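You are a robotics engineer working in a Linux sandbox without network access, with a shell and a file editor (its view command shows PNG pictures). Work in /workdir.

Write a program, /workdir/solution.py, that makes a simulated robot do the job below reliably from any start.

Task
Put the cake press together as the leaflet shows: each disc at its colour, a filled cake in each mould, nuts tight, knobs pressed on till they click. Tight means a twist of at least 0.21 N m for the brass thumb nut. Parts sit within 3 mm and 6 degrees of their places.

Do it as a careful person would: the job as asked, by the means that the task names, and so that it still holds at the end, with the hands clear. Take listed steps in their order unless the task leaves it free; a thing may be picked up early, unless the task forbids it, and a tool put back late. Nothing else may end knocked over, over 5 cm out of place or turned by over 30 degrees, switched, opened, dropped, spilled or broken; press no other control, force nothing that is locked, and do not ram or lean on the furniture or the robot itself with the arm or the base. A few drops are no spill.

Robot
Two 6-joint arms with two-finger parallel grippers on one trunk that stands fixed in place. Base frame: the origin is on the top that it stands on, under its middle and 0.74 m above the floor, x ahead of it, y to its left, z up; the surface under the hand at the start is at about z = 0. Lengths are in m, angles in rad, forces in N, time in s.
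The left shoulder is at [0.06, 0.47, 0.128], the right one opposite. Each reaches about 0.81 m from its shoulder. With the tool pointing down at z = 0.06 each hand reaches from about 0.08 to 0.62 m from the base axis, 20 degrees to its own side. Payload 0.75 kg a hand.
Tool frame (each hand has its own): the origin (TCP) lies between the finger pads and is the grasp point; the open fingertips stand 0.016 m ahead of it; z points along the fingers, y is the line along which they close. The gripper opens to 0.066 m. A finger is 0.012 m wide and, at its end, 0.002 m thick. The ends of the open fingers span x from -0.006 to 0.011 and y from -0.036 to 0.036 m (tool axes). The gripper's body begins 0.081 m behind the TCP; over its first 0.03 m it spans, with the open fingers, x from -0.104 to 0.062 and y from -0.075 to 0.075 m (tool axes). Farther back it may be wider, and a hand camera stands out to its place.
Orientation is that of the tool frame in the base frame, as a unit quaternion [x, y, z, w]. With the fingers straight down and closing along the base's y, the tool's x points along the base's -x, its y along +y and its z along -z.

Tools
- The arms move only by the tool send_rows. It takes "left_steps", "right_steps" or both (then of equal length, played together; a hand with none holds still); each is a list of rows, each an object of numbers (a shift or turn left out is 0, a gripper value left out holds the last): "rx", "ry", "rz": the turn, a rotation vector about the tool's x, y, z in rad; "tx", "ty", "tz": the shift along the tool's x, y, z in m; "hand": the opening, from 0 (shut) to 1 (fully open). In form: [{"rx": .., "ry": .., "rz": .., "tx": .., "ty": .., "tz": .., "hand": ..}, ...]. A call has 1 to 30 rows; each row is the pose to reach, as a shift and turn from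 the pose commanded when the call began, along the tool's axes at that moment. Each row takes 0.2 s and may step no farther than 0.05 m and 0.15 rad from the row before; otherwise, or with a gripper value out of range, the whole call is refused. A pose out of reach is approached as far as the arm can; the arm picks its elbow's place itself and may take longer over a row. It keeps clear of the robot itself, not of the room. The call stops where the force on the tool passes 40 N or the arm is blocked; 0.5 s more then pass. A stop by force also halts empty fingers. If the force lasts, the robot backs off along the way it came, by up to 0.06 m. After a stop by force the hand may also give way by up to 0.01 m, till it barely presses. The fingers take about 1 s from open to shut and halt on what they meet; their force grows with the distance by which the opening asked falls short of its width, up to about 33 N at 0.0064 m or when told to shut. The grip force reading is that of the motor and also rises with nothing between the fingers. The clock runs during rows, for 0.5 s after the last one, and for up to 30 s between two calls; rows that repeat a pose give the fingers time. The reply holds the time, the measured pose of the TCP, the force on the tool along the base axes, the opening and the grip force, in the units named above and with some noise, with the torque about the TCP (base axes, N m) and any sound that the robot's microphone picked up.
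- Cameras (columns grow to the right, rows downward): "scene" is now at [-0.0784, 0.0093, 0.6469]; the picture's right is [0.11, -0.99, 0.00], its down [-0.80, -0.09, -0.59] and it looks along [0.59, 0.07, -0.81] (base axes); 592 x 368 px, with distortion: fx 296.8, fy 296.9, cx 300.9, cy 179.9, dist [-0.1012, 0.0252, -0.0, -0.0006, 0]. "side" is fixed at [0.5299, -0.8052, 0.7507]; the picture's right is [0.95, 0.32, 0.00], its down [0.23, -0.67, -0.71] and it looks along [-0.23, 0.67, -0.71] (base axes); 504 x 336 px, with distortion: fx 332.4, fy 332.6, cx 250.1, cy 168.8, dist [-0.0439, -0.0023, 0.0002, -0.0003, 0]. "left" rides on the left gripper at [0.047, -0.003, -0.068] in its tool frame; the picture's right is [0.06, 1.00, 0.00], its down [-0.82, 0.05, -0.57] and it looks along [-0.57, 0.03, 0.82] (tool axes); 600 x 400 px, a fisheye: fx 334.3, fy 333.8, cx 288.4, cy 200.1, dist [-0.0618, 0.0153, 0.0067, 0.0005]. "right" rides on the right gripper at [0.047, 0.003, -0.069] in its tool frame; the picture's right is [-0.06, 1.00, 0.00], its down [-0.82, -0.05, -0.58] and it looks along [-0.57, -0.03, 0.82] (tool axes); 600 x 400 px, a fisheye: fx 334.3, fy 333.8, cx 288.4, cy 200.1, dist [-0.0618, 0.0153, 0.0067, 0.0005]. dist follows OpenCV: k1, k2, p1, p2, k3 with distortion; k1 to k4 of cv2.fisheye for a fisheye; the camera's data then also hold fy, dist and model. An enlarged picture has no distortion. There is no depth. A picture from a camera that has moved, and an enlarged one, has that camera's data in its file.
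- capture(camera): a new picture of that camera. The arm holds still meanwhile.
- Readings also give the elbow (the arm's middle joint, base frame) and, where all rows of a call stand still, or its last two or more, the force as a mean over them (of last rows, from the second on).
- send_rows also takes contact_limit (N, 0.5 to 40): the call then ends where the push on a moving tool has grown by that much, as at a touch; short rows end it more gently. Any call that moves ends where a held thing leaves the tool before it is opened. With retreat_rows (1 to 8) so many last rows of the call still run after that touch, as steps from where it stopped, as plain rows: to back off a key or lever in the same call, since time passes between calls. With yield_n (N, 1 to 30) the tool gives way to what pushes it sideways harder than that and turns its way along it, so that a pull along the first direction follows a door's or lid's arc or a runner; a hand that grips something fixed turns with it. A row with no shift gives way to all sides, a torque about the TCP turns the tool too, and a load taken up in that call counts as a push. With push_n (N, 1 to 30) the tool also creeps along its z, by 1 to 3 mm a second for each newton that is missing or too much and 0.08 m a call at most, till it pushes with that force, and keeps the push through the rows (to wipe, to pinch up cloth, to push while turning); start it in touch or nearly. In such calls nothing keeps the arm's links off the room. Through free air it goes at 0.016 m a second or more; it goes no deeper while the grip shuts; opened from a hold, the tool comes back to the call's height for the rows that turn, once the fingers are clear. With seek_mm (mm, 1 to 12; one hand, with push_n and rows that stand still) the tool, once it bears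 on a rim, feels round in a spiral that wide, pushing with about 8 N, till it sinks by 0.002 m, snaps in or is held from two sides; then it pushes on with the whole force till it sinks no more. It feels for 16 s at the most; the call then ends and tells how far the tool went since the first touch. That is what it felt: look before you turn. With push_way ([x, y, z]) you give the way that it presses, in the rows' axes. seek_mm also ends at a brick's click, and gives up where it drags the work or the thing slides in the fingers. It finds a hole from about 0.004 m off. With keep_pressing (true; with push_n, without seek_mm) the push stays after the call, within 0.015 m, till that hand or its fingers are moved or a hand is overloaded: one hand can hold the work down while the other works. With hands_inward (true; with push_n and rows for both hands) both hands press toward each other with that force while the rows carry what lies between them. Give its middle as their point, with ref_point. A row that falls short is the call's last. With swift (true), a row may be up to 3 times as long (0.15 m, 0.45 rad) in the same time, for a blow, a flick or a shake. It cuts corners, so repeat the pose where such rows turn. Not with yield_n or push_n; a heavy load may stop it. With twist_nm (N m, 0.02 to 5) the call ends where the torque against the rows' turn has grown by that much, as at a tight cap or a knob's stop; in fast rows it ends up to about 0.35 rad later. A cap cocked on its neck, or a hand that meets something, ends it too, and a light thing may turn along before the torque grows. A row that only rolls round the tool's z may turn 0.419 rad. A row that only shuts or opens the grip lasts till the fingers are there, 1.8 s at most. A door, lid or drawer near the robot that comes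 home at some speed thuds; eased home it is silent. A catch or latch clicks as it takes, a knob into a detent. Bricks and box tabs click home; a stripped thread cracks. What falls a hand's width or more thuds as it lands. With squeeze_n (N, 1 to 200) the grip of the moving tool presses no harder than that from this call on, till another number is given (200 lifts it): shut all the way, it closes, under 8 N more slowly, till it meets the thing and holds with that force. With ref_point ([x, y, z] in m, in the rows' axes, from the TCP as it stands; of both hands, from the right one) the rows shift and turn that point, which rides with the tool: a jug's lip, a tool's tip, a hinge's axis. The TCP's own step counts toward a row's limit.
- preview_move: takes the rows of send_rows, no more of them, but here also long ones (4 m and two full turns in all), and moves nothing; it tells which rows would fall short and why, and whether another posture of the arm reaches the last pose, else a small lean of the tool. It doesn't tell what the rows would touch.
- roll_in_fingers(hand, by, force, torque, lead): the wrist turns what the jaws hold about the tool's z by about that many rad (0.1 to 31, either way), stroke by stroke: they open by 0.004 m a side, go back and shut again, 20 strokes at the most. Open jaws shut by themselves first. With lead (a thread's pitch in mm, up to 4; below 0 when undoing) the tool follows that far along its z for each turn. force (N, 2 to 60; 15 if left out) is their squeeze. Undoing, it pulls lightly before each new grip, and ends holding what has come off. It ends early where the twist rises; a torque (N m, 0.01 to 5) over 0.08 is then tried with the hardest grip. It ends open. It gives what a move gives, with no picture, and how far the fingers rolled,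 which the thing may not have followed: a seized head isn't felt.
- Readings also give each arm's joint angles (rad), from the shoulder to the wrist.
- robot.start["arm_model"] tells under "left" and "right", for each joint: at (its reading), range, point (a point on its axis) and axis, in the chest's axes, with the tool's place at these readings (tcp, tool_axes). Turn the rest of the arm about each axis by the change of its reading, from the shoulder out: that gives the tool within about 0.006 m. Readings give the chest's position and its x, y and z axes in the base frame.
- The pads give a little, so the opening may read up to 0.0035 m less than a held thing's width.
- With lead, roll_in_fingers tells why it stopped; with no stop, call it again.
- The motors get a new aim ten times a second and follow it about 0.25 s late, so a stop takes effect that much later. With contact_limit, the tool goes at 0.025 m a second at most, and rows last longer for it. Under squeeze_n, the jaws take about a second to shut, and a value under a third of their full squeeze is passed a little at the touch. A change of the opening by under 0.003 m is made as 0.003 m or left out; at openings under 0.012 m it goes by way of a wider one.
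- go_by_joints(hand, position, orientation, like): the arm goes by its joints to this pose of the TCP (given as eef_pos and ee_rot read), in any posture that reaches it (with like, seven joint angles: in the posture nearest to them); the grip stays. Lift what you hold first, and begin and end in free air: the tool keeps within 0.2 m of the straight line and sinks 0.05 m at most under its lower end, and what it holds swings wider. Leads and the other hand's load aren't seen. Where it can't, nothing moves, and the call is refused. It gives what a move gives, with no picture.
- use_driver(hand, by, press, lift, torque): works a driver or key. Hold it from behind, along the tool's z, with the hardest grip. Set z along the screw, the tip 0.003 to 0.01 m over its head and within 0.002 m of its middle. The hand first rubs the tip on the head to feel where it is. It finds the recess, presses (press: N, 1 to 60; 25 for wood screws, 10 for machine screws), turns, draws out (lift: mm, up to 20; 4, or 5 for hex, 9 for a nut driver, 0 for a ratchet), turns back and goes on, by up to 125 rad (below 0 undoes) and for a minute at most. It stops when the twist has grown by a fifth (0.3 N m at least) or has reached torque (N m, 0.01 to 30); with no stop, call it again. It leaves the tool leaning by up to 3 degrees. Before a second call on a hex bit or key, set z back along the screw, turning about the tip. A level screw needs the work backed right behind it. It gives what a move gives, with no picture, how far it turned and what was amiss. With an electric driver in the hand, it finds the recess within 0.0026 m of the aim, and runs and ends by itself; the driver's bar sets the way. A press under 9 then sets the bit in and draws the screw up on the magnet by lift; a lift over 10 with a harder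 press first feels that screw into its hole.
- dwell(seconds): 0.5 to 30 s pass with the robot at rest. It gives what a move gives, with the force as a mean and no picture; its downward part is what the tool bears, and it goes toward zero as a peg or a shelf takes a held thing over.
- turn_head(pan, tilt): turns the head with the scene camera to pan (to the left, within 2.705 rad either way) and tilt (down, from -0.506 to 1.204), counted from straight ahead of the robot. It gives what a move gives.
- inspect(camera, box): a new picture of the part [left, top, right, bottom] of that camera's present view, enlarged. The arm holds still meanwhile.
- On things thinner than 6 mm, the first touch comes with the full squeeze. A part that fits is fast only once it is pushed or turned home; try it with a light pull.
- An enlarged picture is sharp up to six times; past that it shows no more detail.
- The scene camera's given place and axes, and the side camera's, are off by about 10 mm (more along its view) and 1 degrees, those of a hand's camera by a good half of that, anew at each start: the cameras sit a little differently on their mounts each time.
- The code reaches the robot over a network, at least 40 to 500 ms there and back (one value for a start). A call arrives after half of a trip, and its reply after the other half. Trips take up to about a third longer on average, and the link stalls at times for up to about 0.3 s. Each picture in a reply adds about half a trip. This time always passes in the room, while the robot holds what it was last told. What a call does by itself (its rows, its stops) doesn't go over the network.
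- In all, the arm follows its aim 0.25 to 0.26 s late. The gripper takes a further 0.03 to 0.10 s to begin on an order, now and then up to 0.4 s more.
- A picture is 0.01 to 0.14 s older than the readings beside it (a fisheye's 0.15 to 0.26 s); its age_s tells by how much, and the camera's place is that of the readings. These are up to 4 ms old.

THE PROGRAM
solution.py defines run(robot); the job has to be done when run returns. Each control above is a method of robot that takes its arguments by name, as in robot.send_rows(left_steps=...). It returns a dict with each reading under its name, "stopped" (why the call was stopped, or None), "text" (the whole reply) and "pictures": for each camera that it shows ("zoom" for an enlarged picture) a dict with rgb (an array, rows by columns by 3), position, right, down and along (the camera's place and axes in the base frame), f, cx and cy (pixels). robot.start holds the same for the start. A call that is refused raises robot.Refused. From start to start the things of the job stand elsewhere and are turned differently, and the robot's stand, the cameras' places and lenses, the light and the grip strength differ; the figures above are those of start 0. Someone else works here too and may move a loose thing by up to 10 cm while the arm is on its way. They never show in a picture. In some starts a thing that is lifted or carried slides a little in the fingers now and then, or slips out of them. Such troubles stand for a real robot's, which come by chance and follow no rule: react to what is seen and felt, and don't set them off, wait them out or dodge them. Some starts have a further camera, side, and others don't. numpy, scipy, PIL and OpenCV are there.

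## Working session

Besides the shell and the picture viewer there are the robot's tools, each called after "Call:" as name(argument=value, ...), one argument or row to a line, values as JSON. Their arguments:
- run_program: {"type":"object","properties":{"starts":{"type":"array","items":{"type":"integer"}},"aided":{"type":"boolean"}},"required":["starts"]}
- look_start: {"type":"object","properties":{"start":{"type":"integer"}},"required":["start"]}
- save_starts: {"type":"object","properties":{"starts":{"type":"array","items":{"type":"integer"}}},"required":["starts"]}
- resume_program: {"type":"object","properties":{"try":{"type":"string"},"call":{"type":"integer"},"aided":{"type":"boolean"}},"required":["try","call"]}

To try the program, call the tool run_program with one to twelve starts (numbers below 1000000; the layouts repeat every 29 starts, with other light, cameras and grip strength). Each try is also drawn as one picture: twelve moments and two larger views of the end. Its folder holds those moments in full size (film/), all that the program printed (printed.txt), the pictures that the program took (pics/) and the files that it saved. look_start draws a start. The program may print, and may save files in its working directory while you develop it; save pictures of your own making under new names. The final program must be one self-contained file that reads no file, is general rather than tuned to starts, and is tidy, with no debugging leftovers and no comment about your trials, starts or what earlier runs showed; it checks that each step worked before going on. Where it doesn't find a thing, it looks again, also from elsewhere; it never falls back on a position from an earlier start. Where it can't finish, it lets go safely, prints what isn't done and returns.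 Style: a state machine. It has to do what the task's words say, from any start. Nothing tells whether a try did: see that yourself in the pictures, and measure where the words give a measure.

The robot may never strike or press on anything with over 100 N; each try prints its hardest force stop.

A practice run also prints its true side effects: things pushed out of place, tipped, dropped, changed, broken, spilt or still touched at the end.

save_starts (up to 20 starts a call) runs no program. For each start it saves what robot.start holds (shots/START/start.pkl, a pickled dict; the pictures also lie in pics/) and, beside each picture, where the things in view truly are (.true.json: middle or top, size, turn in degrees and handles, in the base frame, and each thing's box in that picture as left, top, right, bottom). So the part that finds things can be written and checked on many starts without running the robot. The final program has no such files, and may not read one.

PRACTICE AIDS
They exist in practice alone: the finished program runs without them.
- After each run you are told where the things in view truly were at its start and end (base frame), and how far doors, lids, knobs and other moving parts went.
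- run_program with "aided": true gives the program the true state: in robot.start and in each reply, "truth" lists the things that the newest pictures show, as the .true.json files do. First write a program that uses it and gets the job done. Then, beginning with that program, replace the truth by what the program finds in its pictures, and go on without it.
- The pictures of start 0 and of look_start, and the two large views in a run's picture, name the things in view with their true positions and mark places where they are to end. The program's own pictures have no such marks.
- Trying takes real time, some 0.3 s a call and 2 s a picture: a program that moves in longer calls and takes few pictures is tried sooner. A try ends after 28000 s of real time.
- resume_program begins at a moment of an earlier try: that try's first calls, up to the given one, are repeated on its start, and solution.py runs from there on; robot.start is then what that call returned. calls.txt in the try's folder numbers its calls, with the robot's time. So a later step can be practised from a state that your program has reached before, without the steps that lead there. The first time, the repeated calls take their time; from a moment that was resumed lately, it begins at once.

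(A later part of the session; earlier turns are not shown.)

```bash
cd /workdir; sed -n 1,420p src/70_machine.py
```

```text
# ---------------------------------------------------------------------------
# The state machine
# ---------------------------------------------------------------------------

State = Enum("State", """
    CLEAR_VIEW SURVEY CALIBRATE SEARCH
    CHOOSE APPROACH GRASP CARRY ALIGN ENTER LOWER SET_DOWN RELEASE VERIFY CENTRE ACCEPT
    CHECK_MOULD SINK_CAKE VIEW_CAKE VERIFY_CAKE LEVEL_CAKE CENTRE_CAKE
    PERCH_NUT SCREW TIGHTEN
    BRACE_ROD PRESS
    INSPECT RECOVER GIVE_UP DONE
""")

HEAD_TILT = 1.09
# Where a hand looks at the plate from to learn its geometry: x, y to its own side, z, pitch, roll.
LOOKOUTS = ((0.28, 0.36, 0.26, 0.0, 0.0), (0.43, 0.30, 0.21, 0.0, 0.25), (0.45, 0.14, 0.20, 0.2, 0.0),
            (0.30, 0.17, 0.27, 0.3, -0.25), (0.14, 0.24, 0.20, 0.0, 0.2), (0.16, 0.06, 0.23, 0.2, -0.2),
            (0.20, -0.03, 0.19, 0.0, 0.0))
JOBS = [(kind, index) for kind in KINDS for index in range(len(kind.places))]
PATIENCE = 8            # setbacks with one part before giving up
NUDGES = 5              # tries to centre a part that has play
PITCH = 0.00125
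WRIST_FRICTION = 0.06   # N m of the torque reading that do not reach the nut
TIGHT = 0.21
AIMED_TORQUE = 0.27


def park_pose(arm):
    return pose(DOWNWARD, (0.28, 0.5 * arm.side, 0.288))


class Assembly:
    """Each state is the method of its name, and returns the next state."""

    def __init__(self, robot):
        self.robot = robot
        self.bench = Bench(robot)
        self.arms = [Arm(robot, hand) for hand in SHOULDERS]
        self.arm = None        # the arm at work; the other one is parked, or braces a rod
        self.job = None        # the kind of part and the index of the place that is being filled
        self.transfer = None
        self.stance = None
        self.grasped = None    # the held part as it sat when the fingers closed
        self.brace = None
        self.tight = False
        self.setbacks = Counter()   # for each job
        self.failures = Counter()   # for each grip, in the present job
        self.nudges = 0
        self.unchecked = set()      # moulds into which a cake may have fallen
        self.state = State.CLEAR_VIEW

    def step(self):
        try:
            self.state = getattr(self, self.state.name.lower())()
        except self.troubles as trouble:
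            print(f"Setback in {self.state.name}: {trouble}")
            self.setbacks[self.job] += 1
            if self.transfer:
                self.failures[self.transfer.grip, self.transfer.pick.arm] += 1
            self.state = State.RECOVER if self.setbacks[self.job] < PATIENCE + 3 else State.GIVE_UP

    # -- Helpers -------------------------------------------------------------

    @property
    def troubles(self):
        """What may end a step early: a failed check, a refused call or a fit that breaks down."""
        return Setback, self.robot.Refused, ValueError

    @property
    def fastened(self):
        return self.arm.clicked if self.job[0] is KNOB else self.tight

    @property
    def aside(self):
        """How far beside its aim a part is tried: not at all at first, then another way after each catch."""
        return rotation(GOLDEN_ANGLE * self.nudges * UP) @ (MM * bool(self.nudges), 0, 0)

    def nudge(self, complaint):
        """Counts one more small correction; too many of them are a setback."""
        self.nudges = (self.nudges + 1) % (NUDGES + 1)
        if not self.nudges:
            raise Setback(complaint)

    def travel(self, arm, goal, legs=3):
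        """Takes the tool up, across and down to the goal, or so many legs of that way."""
        hands = [Thing(GRIPPER, other.tool) for other in self.arms if other is not arm]
        arm.relax()
        arm.follow(np.vstack(plan_way(arm, goal, self.bench.things + hands)[:legs]))

    def use(self, arm):
        """Parks the arm at work, unless it is this one."""
        if self.arm not in (arm, None):
            self.travel(self.arm, park_pose(self.arm))
        self.arm = arm

    def lookouts(self):
        """Takes the arm at work round the plate, and yields a picture from each side."""
        arm = self.arm
        for x, y, z, pitch, roll in LOOKOUTS:
            place = np.array([x, y * arm.side, z])
            way = self.bench.plate.place - place
            turn = Rotation.from_euler("ZYX", (np.arctan2(way[1], way[0]), pitch, roll * arm.side))
            self.travel(arm, pose(turn.as_matrix() @ DOWNWARD, place))
            yield arm.look()

    def find_part(self):
        """Measures the part that is to be taken and moves the stance with it. Tells whether it rests as thought."""
        part, long = self.transfer.part, self.transfer.part.kind is BAR
        view, others = self.arm.look(), self.bench.all_but(part)
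        trials = twists(x=span(0.008, 0.001), y=span(0.008, 0.001), rz=span(8 * DEG * part.on_side, 4 * DEG))
        if long:
            trials = twists(x=span(0.008, 0.001), y=span(0.12, 0.002), rz=span(3 * DEG, DEG))
        seen = measure(part, view, (0.01, 0.01 + 0.1 * long, 0.0005, 0, 0, 0.1 * (long or part.on_side)), others,
                       rotation(yaw_of(part.frame) * UP), trials=trials, tries=3)
        seen = sharpened(seen, view)
        if seen.match < SURE and part.kind.rests:
            turned = best_pose(part, view, others)
            if turned.match > max(seen.match + 0.08, 0.5):
                seen = turned
        if seen.match < 0.4 or length(seen.centre - part.centre) > 0.015:
            self.bench.loose.remove(part)
            self.bench.ghosts.append(part)
            raise Setback(f"the {part.kind.name} is not where it was")
        turn = difference(seen.frame, part.frame)[3:] if long else np.cross(part.axis, seen.axis)
        as_thought = seen.axis @ part.axis > 0.98 and abs(seen.centre[2] - part.centre[2]) < 0.003
        frame = nudged(part.frame, np.r_[seen.place - part.place, turn]) if as_thought else seen.frame
        self.stance = replace(self.stance, way=frame @ inverse(part.frame) @ self.stance.way)
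        part.frame = frame
        return as_thought

    def find_held(self, view):
        """Measures how the part sits in the fingers. Tells whether it was made out."""
        arm, kind, tool = self.arm, self.arm.held.kind, self.arm.tool
        if arm.empty:
            raise Setback(f"the {kind.name} has slipped out of the fingers")
        part = part_in_fingers(self.grasped.moved(tool), view, tool)
        if part.match > 0.4 and arm.grips(self.transfer.grip.width):
            arm.held = part.moved(inverse(tool))
            return True
        if self.transfer.final:
            raise Setback(f"the {kind.name} is not in the fingers as it was")
        return False

    def tool_over(self, seat, height):
        """The tool's pose that holds the part at a height over its seat, turned as it is to rest there."""
        yaw = yaw_of(inverse(seat) @ self.arm.tool @ self.arm.held.frame)
        if self.arm.held.kind is BAR:
            yaw = np.pi * round(yaw / np.pi)
        return shifted(seat, height * UP) @ upright(0, 0, 0, yaw) @ inverse(self.arm.held.frame)

    def receiver(self):
        """The seated part that the held one has to go onto, if there is one."""
        kind, index = self.job
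        below = {MOULD: DISC, CAKE: MOULD, PLUNGER: MOULD}.get(kind)
        return self.bench.seated.get((below, index)) if self.transfer.final else None

    def find_receiver(self, view):
        receiver = self.receiver()
        if receiver:
            others = self.bench.fixtures + ([self.arm.held.moved(self.arm.tool)] if self.arm.held else [])
            seen = measure(receiver, view, (0.001, 0.001, 0, 0, 0, 0), others,
                           trials=twists(x=span(0.002, 0.0005), y=span(0.002, 0.0005)))
            if seen.match > 0.6 and length(seen.place[:2] - self.transfer.goal[:2, 3]) < 0.003:
                receiver.frame = seen.frame

    def aim_point(self):
        """Where the held part has to go."""
        goal, receiver = self.transfer.goal.copy(), self.receiver()
        if receiver:
            goal[:2, 3] = receiver.place[:2]
        if self.job[0] is BAR and self.transfer.final:
            rods = [self.bench.strays(self.bench.seated[PLUNGER, index], index)[1] for index in range(len(STATIONS))]
            goal[:2, 3] += (np.min(rods, 0) + np.max(rods, 0)) / 2
        if self.brace:
            clamp = self.brace.arm.tool
            goal[:3, 3] = apply(clamp, apply(inverse(clamp), goal[:3, 3]) * (1, 0, 1))
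        return goal

    def fingertips_at(self, place):
        """The tool's pose, turned as in the present stance, that has the fingertips at a place."""
        return pose(self.stance.tool[:3, :3], place) @ pose(place=-TIP_MIDDLE)

    def hand_over(self):
        """Notes that the held part now rests where it is."""
        part = self.transfer.part = replace(self.arm.held.moved(self.arm.tool), shape=self.arm.held.kind.shape)
        self.bench.loose.append(part)
        self.arm.held = None

    def hover_over(self, mould, *contents):
        """Brings the hand that can look into the mould most steeply over it."""
        stance = easiest_pick(self.arms, mould, self.bench.all_but(mould, *contents))
        if stance is None:
            raise Setback("no hand gets over the mould")
        self.stance = stance
        self.use(stance.arm)
        self.arm.open(stance.opening)
        self.travel(self.arm, shifted(stance.gate, 0.025 * UP))

    def regrip_nut(self, forward=0.0):
        """Lets go of the nut, rolls the wrist back and centres on it. Returns its height over its seat."""
        arm, nut, seat = self.arm, self.transfer.part, self.transfer.goal
        arm.open(NUT.width + 0.01)
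        arm.roll(arm.limits[0, 5] + 0.03 - arm.joints[5], 0.4)
        seen = nut_on_stud(nut, seat, arm.look())
        if seen.match < 0.45:
            nut.match = 0
            raise Setback("the nut is not seen on its stud")
        nut.frame = seen.frame
        if nut.tilt > COCKED:
            raise Setback("the nut hangs askew on its stud")
        arm.settle(upright(*nut.place, yaw_of(arm.tool) + np.pi) @ upright(forward, 0) @ Grip(NUT).tool, 0.8 * MM, 3)
        return nut.place[2] - seat[2, 3]

    def withdraw_brace(self):
        if self.brace:
            arm = self.brace.arm
            arm.open(self.brace.opening)
            self.travel(self.arm, park_pose(self.arm))
            arm.relax()
            if length(difference(arm.tool, self.brace.tool)[:3]) < 0.03:
                arm.follow(arm.joints_for(self.brace.way[1:]))
            self.travel(arm, park_pose(arm))
            self.brace = None

    def find_placed(self):
        """The part that has just been set down, as the best of up to three pictures shows it."""
        arm, part, goal, final = self.arm, self.transfer.part, self.transfer.goal, self.transfer.final
        kind = part.kind
        perch = kind.perch * (final and not self.fastened)
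        tilt = 0.02 * (kind in (PLUNGER, BAR))
        spread = (0.003, 0.003, 0.002 * final, tilt, tilt, 0.02 * (kind is BAR or part.on_side))
        trials = twists(x=span(0.005, 0.001), y=span(0.005, 0.001), z=span(perch / 2, 0.001))
        part.frame = pose(goal[:3, :3], (*part.place[:2], goal[2, 3] + perch / 2))
        sights = []
        while len(sights) < 3:
            if sights:
                arm.follow(climb(arm, arm.tool, arm.tool[2, 3] + 0.02))
            sights.append(measure(part, arm.look(), spread, self.bench.things, trials=trials, tries=3))
            if sights[-1].match > 0.55 and sights[-1].place[2] < goal[2, 3] + perch + 0.002:
                return sights[-1]
        return best_of(sights)

    # -- States --------------------------------------------------------------

    def clear_view(self):
        for arm in self.arms:
            arm.read(self.robot.go_by_joints(hand=arm.hand, position=park_pose(arm)[:3, 3].tolist(),
                                             orientation=[0, 1, 0, 0]))
        self.robot.turn_head(pan=0.0, tilt=HEAD_TILT)
        return State.SURVEY

    def survey(self):
        bench = self.bench
        first = bench.plate is None
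        self.use(None)
        plan = bench.overview()
        bench.loose = [part for part in bench.loose
                       if (part.match and bench.on_plate(part)) or bench.confirms(plan, part)]
        if first:
            bench.read_marks(plan)
            bench.find_leaflet(plan)
        bench.take_stock(plan)
        if first:
            bench.find_tray()
        return State.CALIBRATE

    def calibrate(self):
        for arm in self.arms[::-1]:
            if len(arm.geometry.sightings) >= 5:
                continue
            self.use(arm)
            pictures = []
            for opening in (0.02, FULL_OPENING):
                arm.open(opening)
                pictures.append((arm.capture(), arm.opening))
            arm.geometry.learn_mount(pictures)
            for view in self.lookouts():
                limit = (9 if len(arm.geometry.sightings) < 1 else 3) * DEG
                trials = twists(rx=span(limit, 0.5 * DEG), ry=span(limit, 0.5 * DEG),
                                rz=span(limit / 2, 1.5 * DEG), z=span(limit / 12, 0.012))
                landmarks = [self.bench.plate, *self.bench.loose]
                motion, match, covariance = register(landmarks, view, view.camera, [0.02] * 3 + [0.1] * 3,
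                                                     self.bench.things, trials, 3, 3)
                if match > 0.5:
                    arm.geometry.learn(arm.readings, inverse(motion) @ view.camera, covariance)
            if len(arm.geometry.sightings) < 5:
                raise Setback(f"the {arm.hand} hand's camera did not make out the table")
        return State.SEARCH

    def search(self):
        """Looks with the hands for whatever the head has not found."""
        for arm in self.arms:
            if not self.bench.complete:
                self.use(arm)
                for view in itertools.chain([arm.look()], self.lookouts()):
                    self.bench.take_stock(from_above([view]))
                    if self.bench.complete:
                        break
        return State.CHOOSE

    def choose(self):
        bench = self.bench
        jobs = [job for job in JOBS if job not in bench.seated]
        if not jobs:
            return State.INSPECT
        kind, index = self.job = jobs[0]
        if self.setbacks[self.job] >= PATIENCE:
            return State.GIVE_UP
        if kind is CAKE and index in self.unchecked:
            return State.CHECK_MOULD
        parts = [part for part in bench.loose if part.kind is kind]
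        if kind is DISC:
            parts = [part for part in parts
                     if np.argmin([hue_gap(part.colour, mark) for mark in bench.marks]) == index]
        self.transfer = parts and plan_transfer(self.arms, bench, parts, index, self.failures)
        if not self.transfer:
            raise Setback(f"no {kind.name} can be taken")
        return State.APPROACH

    def approach(self):
        self.stance = self.transfer.pick
        self.use(self.stance.arm)
        self.arm.open(self.stance.opening)
        self.travel(self.arm, self.stance.gate)
        if self.transfer.final and perched(self.transfer.part, self.transfer.goal):
            return State.VERIFY
        if self.find_part():
            self.arm.settle(shifted(self.stance.gate, (0.005 - HOVER) * UP), 1.2 * MM)
            if self.find_part():
                return State.GRASP
        self.setbacks[self.job] += 1
        return State.CHOOSE

    def grasp(self):
        arm, part = self.arm, self.transfer.part
        arm.settle(self.stance.tool, 0.8 * MM)
        arm.shut(part.kind.squeeze)
        if not arm.grips(self.transfer.grip.width):
            raise Setback(f"the fingers missed the {part.kind.name}")
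        self.bench.loose.remove(part)
        if part.kind is CAKE:
            part = replace(part, shape=HELD_CAKE, frame=pose(axes_of(part.axis, arm.tool[:3, 1]), part.place))
        arm.held = self.grasped = part.moved(inverse(arm.tool))
        arm.held.frame[1, 3] = 0
        arm.move_straight(shifted(arm.tool, 0.015 * UP))
        return State.BRACE_ROD if self.transfer.brace else State.CARRY

    def brace_rod(self):
        """The other hand rests on the bar and clamps the rod upright, so that the knob's push stays off the cake."""
        self.travel(self.arm, park_pose(self.arm))
        stance = self.brace = self.transfer.brace
        arm = stance.arm
        arm.open(stance.opening)
        self.travel(arm, stance.gate)
        arm.move_straight(stance.way[1])
        arm.settle(stance.tool, 0.6 * MM)
        arm.sink_till_touch(0.008, 3)
        arm.roll(arm.tool[2, 1] / arm.tool[2, 0], 0.1)
        arm.shut(200)
        if not arm.grips(PLUNGER.width):
            raise Setback("the fingers missed the plunger's rod")
        return State.CARRY if self.arm.held else State.APPROACH

    def carry(self):
        """Takes the part over its goal leg by leg, with a look before each at whether it has slid."""
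        arm, transfer = self.arm, self.transfer
        for legs in (1, 2, 3):
            seen = self.find_held(arm.look())
            stance = place_stance(arm, transfer.grip, transfer.goal, transfer.final,
                                  with_brace(self.bench.things, transfer.brace))
            if stance is None:
                raise Setback(f"the {arm.held.kind.name} cannot be set down as it is held")
            self.stance = stance
            if legs == 3 and not seen:
                return State.SET_DOWN
            self.travel(arm, stance.gate, legs)
        return State.ALIGN

    def align(self):
        arm, kind, final = self.arm, self.arm.held.kind, self.transfer.final
        for _ in range(1 + final):
            view = arm.look()
            if not self.find_held(view):
                return State.SET_DOWN
            self.find_receiver(view)
            arm.settle(self.tool_over(self.aim_point(), (kind.entry - kind.seat) * final + 0.003),
                       (0.5 if final else 2) * MM)
        if final and kind in (CAKE, NUT):
            return State.SINK_CAKE if kind is CAKE else State.PERCH_NUT
        return State.ENTER if final and kind.halts else State.LOWER

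    def set_down(self):
        """Feels the way down to the table with a part that is not made out in the fingers."""
        arm = self.arm
        arm.sink_till_touch(arm.tool[2, 3] - self.stance.tool[2, 3])
        self.hand_over()
        return State.RELEASE

    def enter(self):
        """Eases the part onto what takes it, a little aside after each catch, and then centres them together."""
        arm, kind = self.arm, self.arm.held.kind
        for height in np.subtract(kind.halts, kind.seat):
            goal = shifted(self.tool_over(self.aim_point(), height), self.aside)
            arm.settle(goal, 0.6 * MM, 2)
            if arm.tool[2, 3] - goal[2, 3] > 0.003:
                self.nudge(f"the {kind.name} keeps catching on the way down")
                return State.ALIGN
        self.nudges = 0
        arm.settle(self.tool_over(self.transfer.goal, height), 0.5 * MM, 3)
        return State.LOWER

    def lower(self):
        arm, kind, final = self.arm, self.arm.held.kind, self.transfer.final
        goal = self.tool_over(self.transfer.goal if kind.halts else self.aim_point(), kind.perch * final - 0.001)
        arm.move_straight(goal)
        if arm.tool[2, 3] - goal[2, 3] > 0.003:
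            if not final:
                return State.SET_DOWN
```

```bash
cd /workdir; sed -n 420,700p src/70_machine.py
```

```text
                return State.SET_DOWN
            arm.settle(goal, 1.5 * MM, 3)
        if arm.tool[2, 3] - goal[2, 3] > 0.004:
            raise Setback(f"the {kind.name} does not go down into its place")
        self.hand_over()
        return State.RELEASE

    def release(self):
        arm, part = self.arm, self.transfer.part
        arm.open(self.stance.opening)
        arm.follow(climb(arm, arm.tool, part.place[2] + part.kind.height + TIP + 0.015))
        if self.brace and self.fastened:
            self.brace.arm.open(self.brace.opening)
        return State.VERIFY

    def verify(self):
        if self.job[0] is NUT and self.transfer.final and not self.fastened:
            return State.SCREW
        part, seen = self.transfer.part, self.find_placed()
        kind, error = part.kind, seen.place - self.transfer.goal[:3, 3]
        if seen.match > 0.35:
            part.frame = seen.frame
        if not self.fastened:
            if seen.match <= 0.35:
                part.match = 0
                raise Setback(f"the {kind.name} is not where it was put")
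            if not self.transfer.final:
                return State.CHOOSE
            if length(error[:2]) > 0.005 or error[2] > kind.perch + 0.004:
                raise Setback(f"the {kind.name} does not sit in its place")
            if kind is KNOB:
                return State.PRESS if self.brace else State.BRACE_ROD
        askew = seen.match > 0.5 and length(self.bench.strays(part, self.job[1])).max() > kind.leeway
        return State.CENTRE if askew and self.nudges < NUDGES else State.ACCEPT

    def check_mould(self):
        """After a mishap with a cake, looks whether one lies in the mould that is to be filled."""
        bench, index = self.bench, self.job[1]
        mould = bench.seated[MOULD, index]
        inside = [part for part in bench.loose if length(part.place[:2] - mould.place[:2]) < 0.02]
        self.hover_over(mould, *inside)
        cake = cake_in(mould, self.arm.look())
        self.unchecked.remove(index)
        if cake is None:
            return State.CHOOSE
        bench.loose = [part for part in bench.loose if part not in inside] + [cake]
        self.transfer = Transfer(cake, Grip(CAKE), self.stance, bench.seat_of(CAKE, index), final=True, cost=0)
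        return State.VERIFY_CAKE

    def sink_cake(self):
        """Lets go of the cake as low as the fingers can open in the mould, so that it has no room to turn over."""
        arm, goal = self.arm, self.tool_over(self.aim_point(), 0)
        goal[2, 3] += CAKE.entry - 0.0055 - apply(goal, FINGER_BALLS[:, :3])[:, 2].min()
        arm.settle(goal, 0.8 * MM, 3)
        for _ in range(4):
            arm.open(arm.opening + 0.0025)
            arm.shut(CAKE.squeeze)
            if arm.opening < CAKE.height / 3:
                self.hand_over()
                arm.follow(climb(arm, arm.tool, arm.tool[2, 3] + 0.025))
                return State.VIEW_CAKE
            if arm.opening < CAKE.height:
                arm.follow(climb(arm, arm.tool, arm.tool[2, 3] + 0.05))
                raise Setback("the cake has turned onto its edge")
            goal[2, 3] = arm.tool[2, 3] + 0.0015
            arm.move_straight(goal)
        raise Setback("the cake does not leave the fingers")

    def view_cake(self):
        self.hover_over(self.receiver(), self.transfer.part)
        return State.VERIFY_CAKE

    def verify_cake(self):
        cake, mould, view = self.transfer.part, self.receiver(), self.arm.look()
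        before = mould.frame
        self.find_receiver(view)
        self.stance = replace(self.stance, way=mould.frame @ inverse(before) @ self.stance.way)
        seen = cake_in(mould, view)
        if seen is None:
            self.bench.loose.remove(cake)
            raise Setback("there is no cake in the mould")
        cake.frame = seen.frame
        error = length(seen.place - self.transfer.goal[:3, 3])
        if self.nudges and seen.match > 0.6 and error < CAKE.leeway:
            return State.ACCEPT
        self.nudges += 1
        if self.nudges <= NUDGES:
            return State.LEVEL_CAKE if seen.match <= 0.6 and self.nudges % 2 else State.CENTRE_CAKE
        if seen.match > 0.6 and error < 0.003:
            return State.ACCEPT
        self.nudges = 0
        raise Setback("the cake does not lie right in its mould")

    def level_cake(self):
        """A cake that hangs askew in its mould looks off centre: the fingertips press that side down."""
        arm, cake, seat = self.arm, self.transfer.part, self.transfer.goal[:3, 3]
        top = self.fingertips_at(seat + 0.012 * unit(cake.place - seat) + (CAKE.height + 0.002) * UP)
        arm.open(0)
        for height in (0.035, 0, 0.035):
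            arm.move_straight(shifted(top, height * UP))
        return State.VIEW_CAKE

    def centre_cake(self):
        """Rocks the mould on its disc to all sides, so that its wall sweeps the cake to the disc's middle."""
        arm, stance, mould, seat = self.arm, self.stance, self.receiver(), self.transfer.goal[:3, 3]
        way, shift = unit(seat - self.transfer.part.place), (seat - mould.place) * (1, 1, 0)
        arm.settle(stance.tool, 0.8 * MM)
        arm.shut(200)
        for quarters in (2, 1, 3, 0):
            side = rotation(quarters * np.pi / 2 * UP) @ way
            rocked = pose(rotation(4 * DEG * np.cross(UP, side)), seat + 0.0012 * side + 0.003 * UP)
            arm.move_straight(rocked @ shifted(stance.tool, shift - seat))
            arm.push(arm.tool, 1.5 * side)
        mould.frame = shifted(mould.frame, shift)
        arm.settle(shifted(stance.tool, shift), 0.8 * MM, 3)
        arm.open(stance.opening)
        arm.move_straight(stance.gate)
        return State.VIEW_CAKE

    def perch_nut(self):
        """Sets the nut on the start of its thread, a little aside after each catch on the top of the stud."""
        arm = self.arm
        goal = shifted(self.tool_over(self.aim_point(), NUT.perch - 0.001), self.aside)
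        if self.nudges:
            arm.settle(shifted(goal, 0.007 * UP), 0.5 * MM, 3)
        for _ in range(2):
            if arm.tool[2, 3] - goal[2, 3] > 0.002:
                arm.move_straight(goal)
        self.find_held(arm.look())
        if arm.tool[2, 3] - goal[2, 3] > 0.002 or arm.held.moved(arm.tool).tilt > COCKED:
            self.nudge("the nut keeps catching on the top of its stud")
            return State.ALIGN
        self.nudges = 0
        self.hand_over()
        return State.RELEASE

    def screw(self):
        """Runs the nut down stroke by stroke till it meets the bar."""
        arm = self.arm
        for _ in range(16):
            near = self.regrip_nut() < PITCH + 0.0006
            arm.shut(200 if near else 12)
            angle = min(arm.limits[1, 5] - 0.03 - arm.joints[5], 4.4 if near else 6)
            reply = arm.roll(angle, 0.15 if near else 0.4, 0.8 * PITCH * angle / (2 * np.pi), twist_nm=0.07)
            if near and reply["stopped"]:
                return State.TIGHTEN
        raise Setback("the nut does not run down")

    def tighten(self):
        """Twists on in small steps till the wrist reads enough torque, or the fingers slip round."""
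        arm = self.arm
        self.regrip_nut(PAD[0])
        arm.shut(200)
        joints, torques, reached = arm.joints, [0.0, 0.0], 0.0
        while reached < AIMED_TORQUE and len(torques) < 50:
            joints[5] += 0.018
            torques.append(arm.send([arm.aim(joints, 0)] * 2)[arm.hand + "_moment"][2] - WRIST_FRICTION)
            reached = max(reached, np.mean(torques[-3:]))
        if reached < TIGHT + 0.02:
            raise Setback("the nut is not tight yet")
        self.tight = True
        return State.RELEASE

    def press(self):
        """Bears down on the knob with the fingertips, harder and harder, till it is heard to snap on."""
        arm, knob = self.arm, self.transfer.part
        top = self.fingertips_at(knob.place + KNOB.height * UP)
        arm.open(0.013)
        arm.settle(shifted(top, 0.008 * UP), 0.6 * MM)
        arm.move_straight(shifted(top, 0.001 * UP))
        start = aim = arm.tool
        for force in range(5, 34, 2):
            if self.fastened or arm.tool[2, 3] < start[2, 3] - 0.007:
                break
            arm.push(aim, -force * UP)
            aim = shifted(aim, difference(start, arm.tool)[:3] * (1, 1, 0))
        arm.move_straight(shifted(top, 0.015 * UP))
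        if not self.fastened:
            raise Setback("the knob did not click")
        return State.RELEASE

    def centre(self):
        """Lifts a plunger a little, by its rod or its knob, and lets it down upright in the middle."""
        arm, part, tool = self.arm, self.transfer.part, self.stance.tool
        self.nudges += 1
        arm.settle(shifted(tool, (*self.bench.strays(part, self.job[1]).mean(0), 0)), 0.6 * MM)
        arm.shut(200)
        arm.settle(shifted(tool, 0.003 * UP), 0.5 * MM)
        return State.RELEASE

    def accept(self):
        self.withdraw_brace()
        self.bench.loose.remove(self.transfer.part)
        self.bench.seated[self.job] = self.transfer.part
        self.failures, self.nudges, self.tight = Counter(), 0, False
        for arm in self.arms:
            arm.clicked = False
        return State.CHOOSE

    def inspect(self):
        """A last look at the whole press, with the hands clear."""
        self.use(None)
        plan = self.bench.overview()
        for (kind, index), part in self.bench.seated.items():
            if kind in (BAR, NUT, KNOB) and not self.bench.confirms(plan, part):
                print(f"Not confirmed by the last look: {kind.name} {index + 1}")
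        return State.DONE

    def recover(self):
        """Tries again with a part that is still held, puts it back, or clears the hands for a new look."""
        arm, count = self.arm, self.setbacks[self.job]
        if arm is None:
            return State.SURVEY
        arm.relax()
        if arm.held and not arm.empty and not self.fastened:
            self.withdraw_brace()
            if count % 2 == 0 or count >= PATIENCE:
                goal = resting_place(self.arms, self.bench, self.transfer)
                self.transfer = replace(self.transfer, goal=goal, final=False, brace=None)
            return State.BRACE_ROD if self.transfer.brace else State.CARRY
        if arm.held and self.fastened:
            self.hand_over()
        arm.held = None
        if self.job and self.job[0] is CAKE:
            self.unchecked = set(range(len(STATIONS)))
        if self.stance:
            arm.open(self.stance.opening)
        self.withdraw_brace()
        return State.ACCEPT if self.job and self.fastened else State.SURVEY

    def give_up(self):
        """Sets down what is held, clears the hands and tells what is not done."""
        for arm in self.arms:
            with suppress(*self.troubles):
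                if arm.held:
                    arm.sink_till_touch()
                    arm.open(self.stance.opening)
                    arm.held = None
        for clear in (self.withdraw_brace, partial(self.use, None)):
            with suppress(*self.troubles):
                clear()
        print("Not done:", ", ".join(f"{kind.name} {index + 1}" for kind, index in JOBS
                                     if (kind, index) not in self.bench.seated))
        return State.DONE


def run(robot):
    assembly = Assembly(robot)
    while assembly.state is not State.DONE:
        assembly.step()
```

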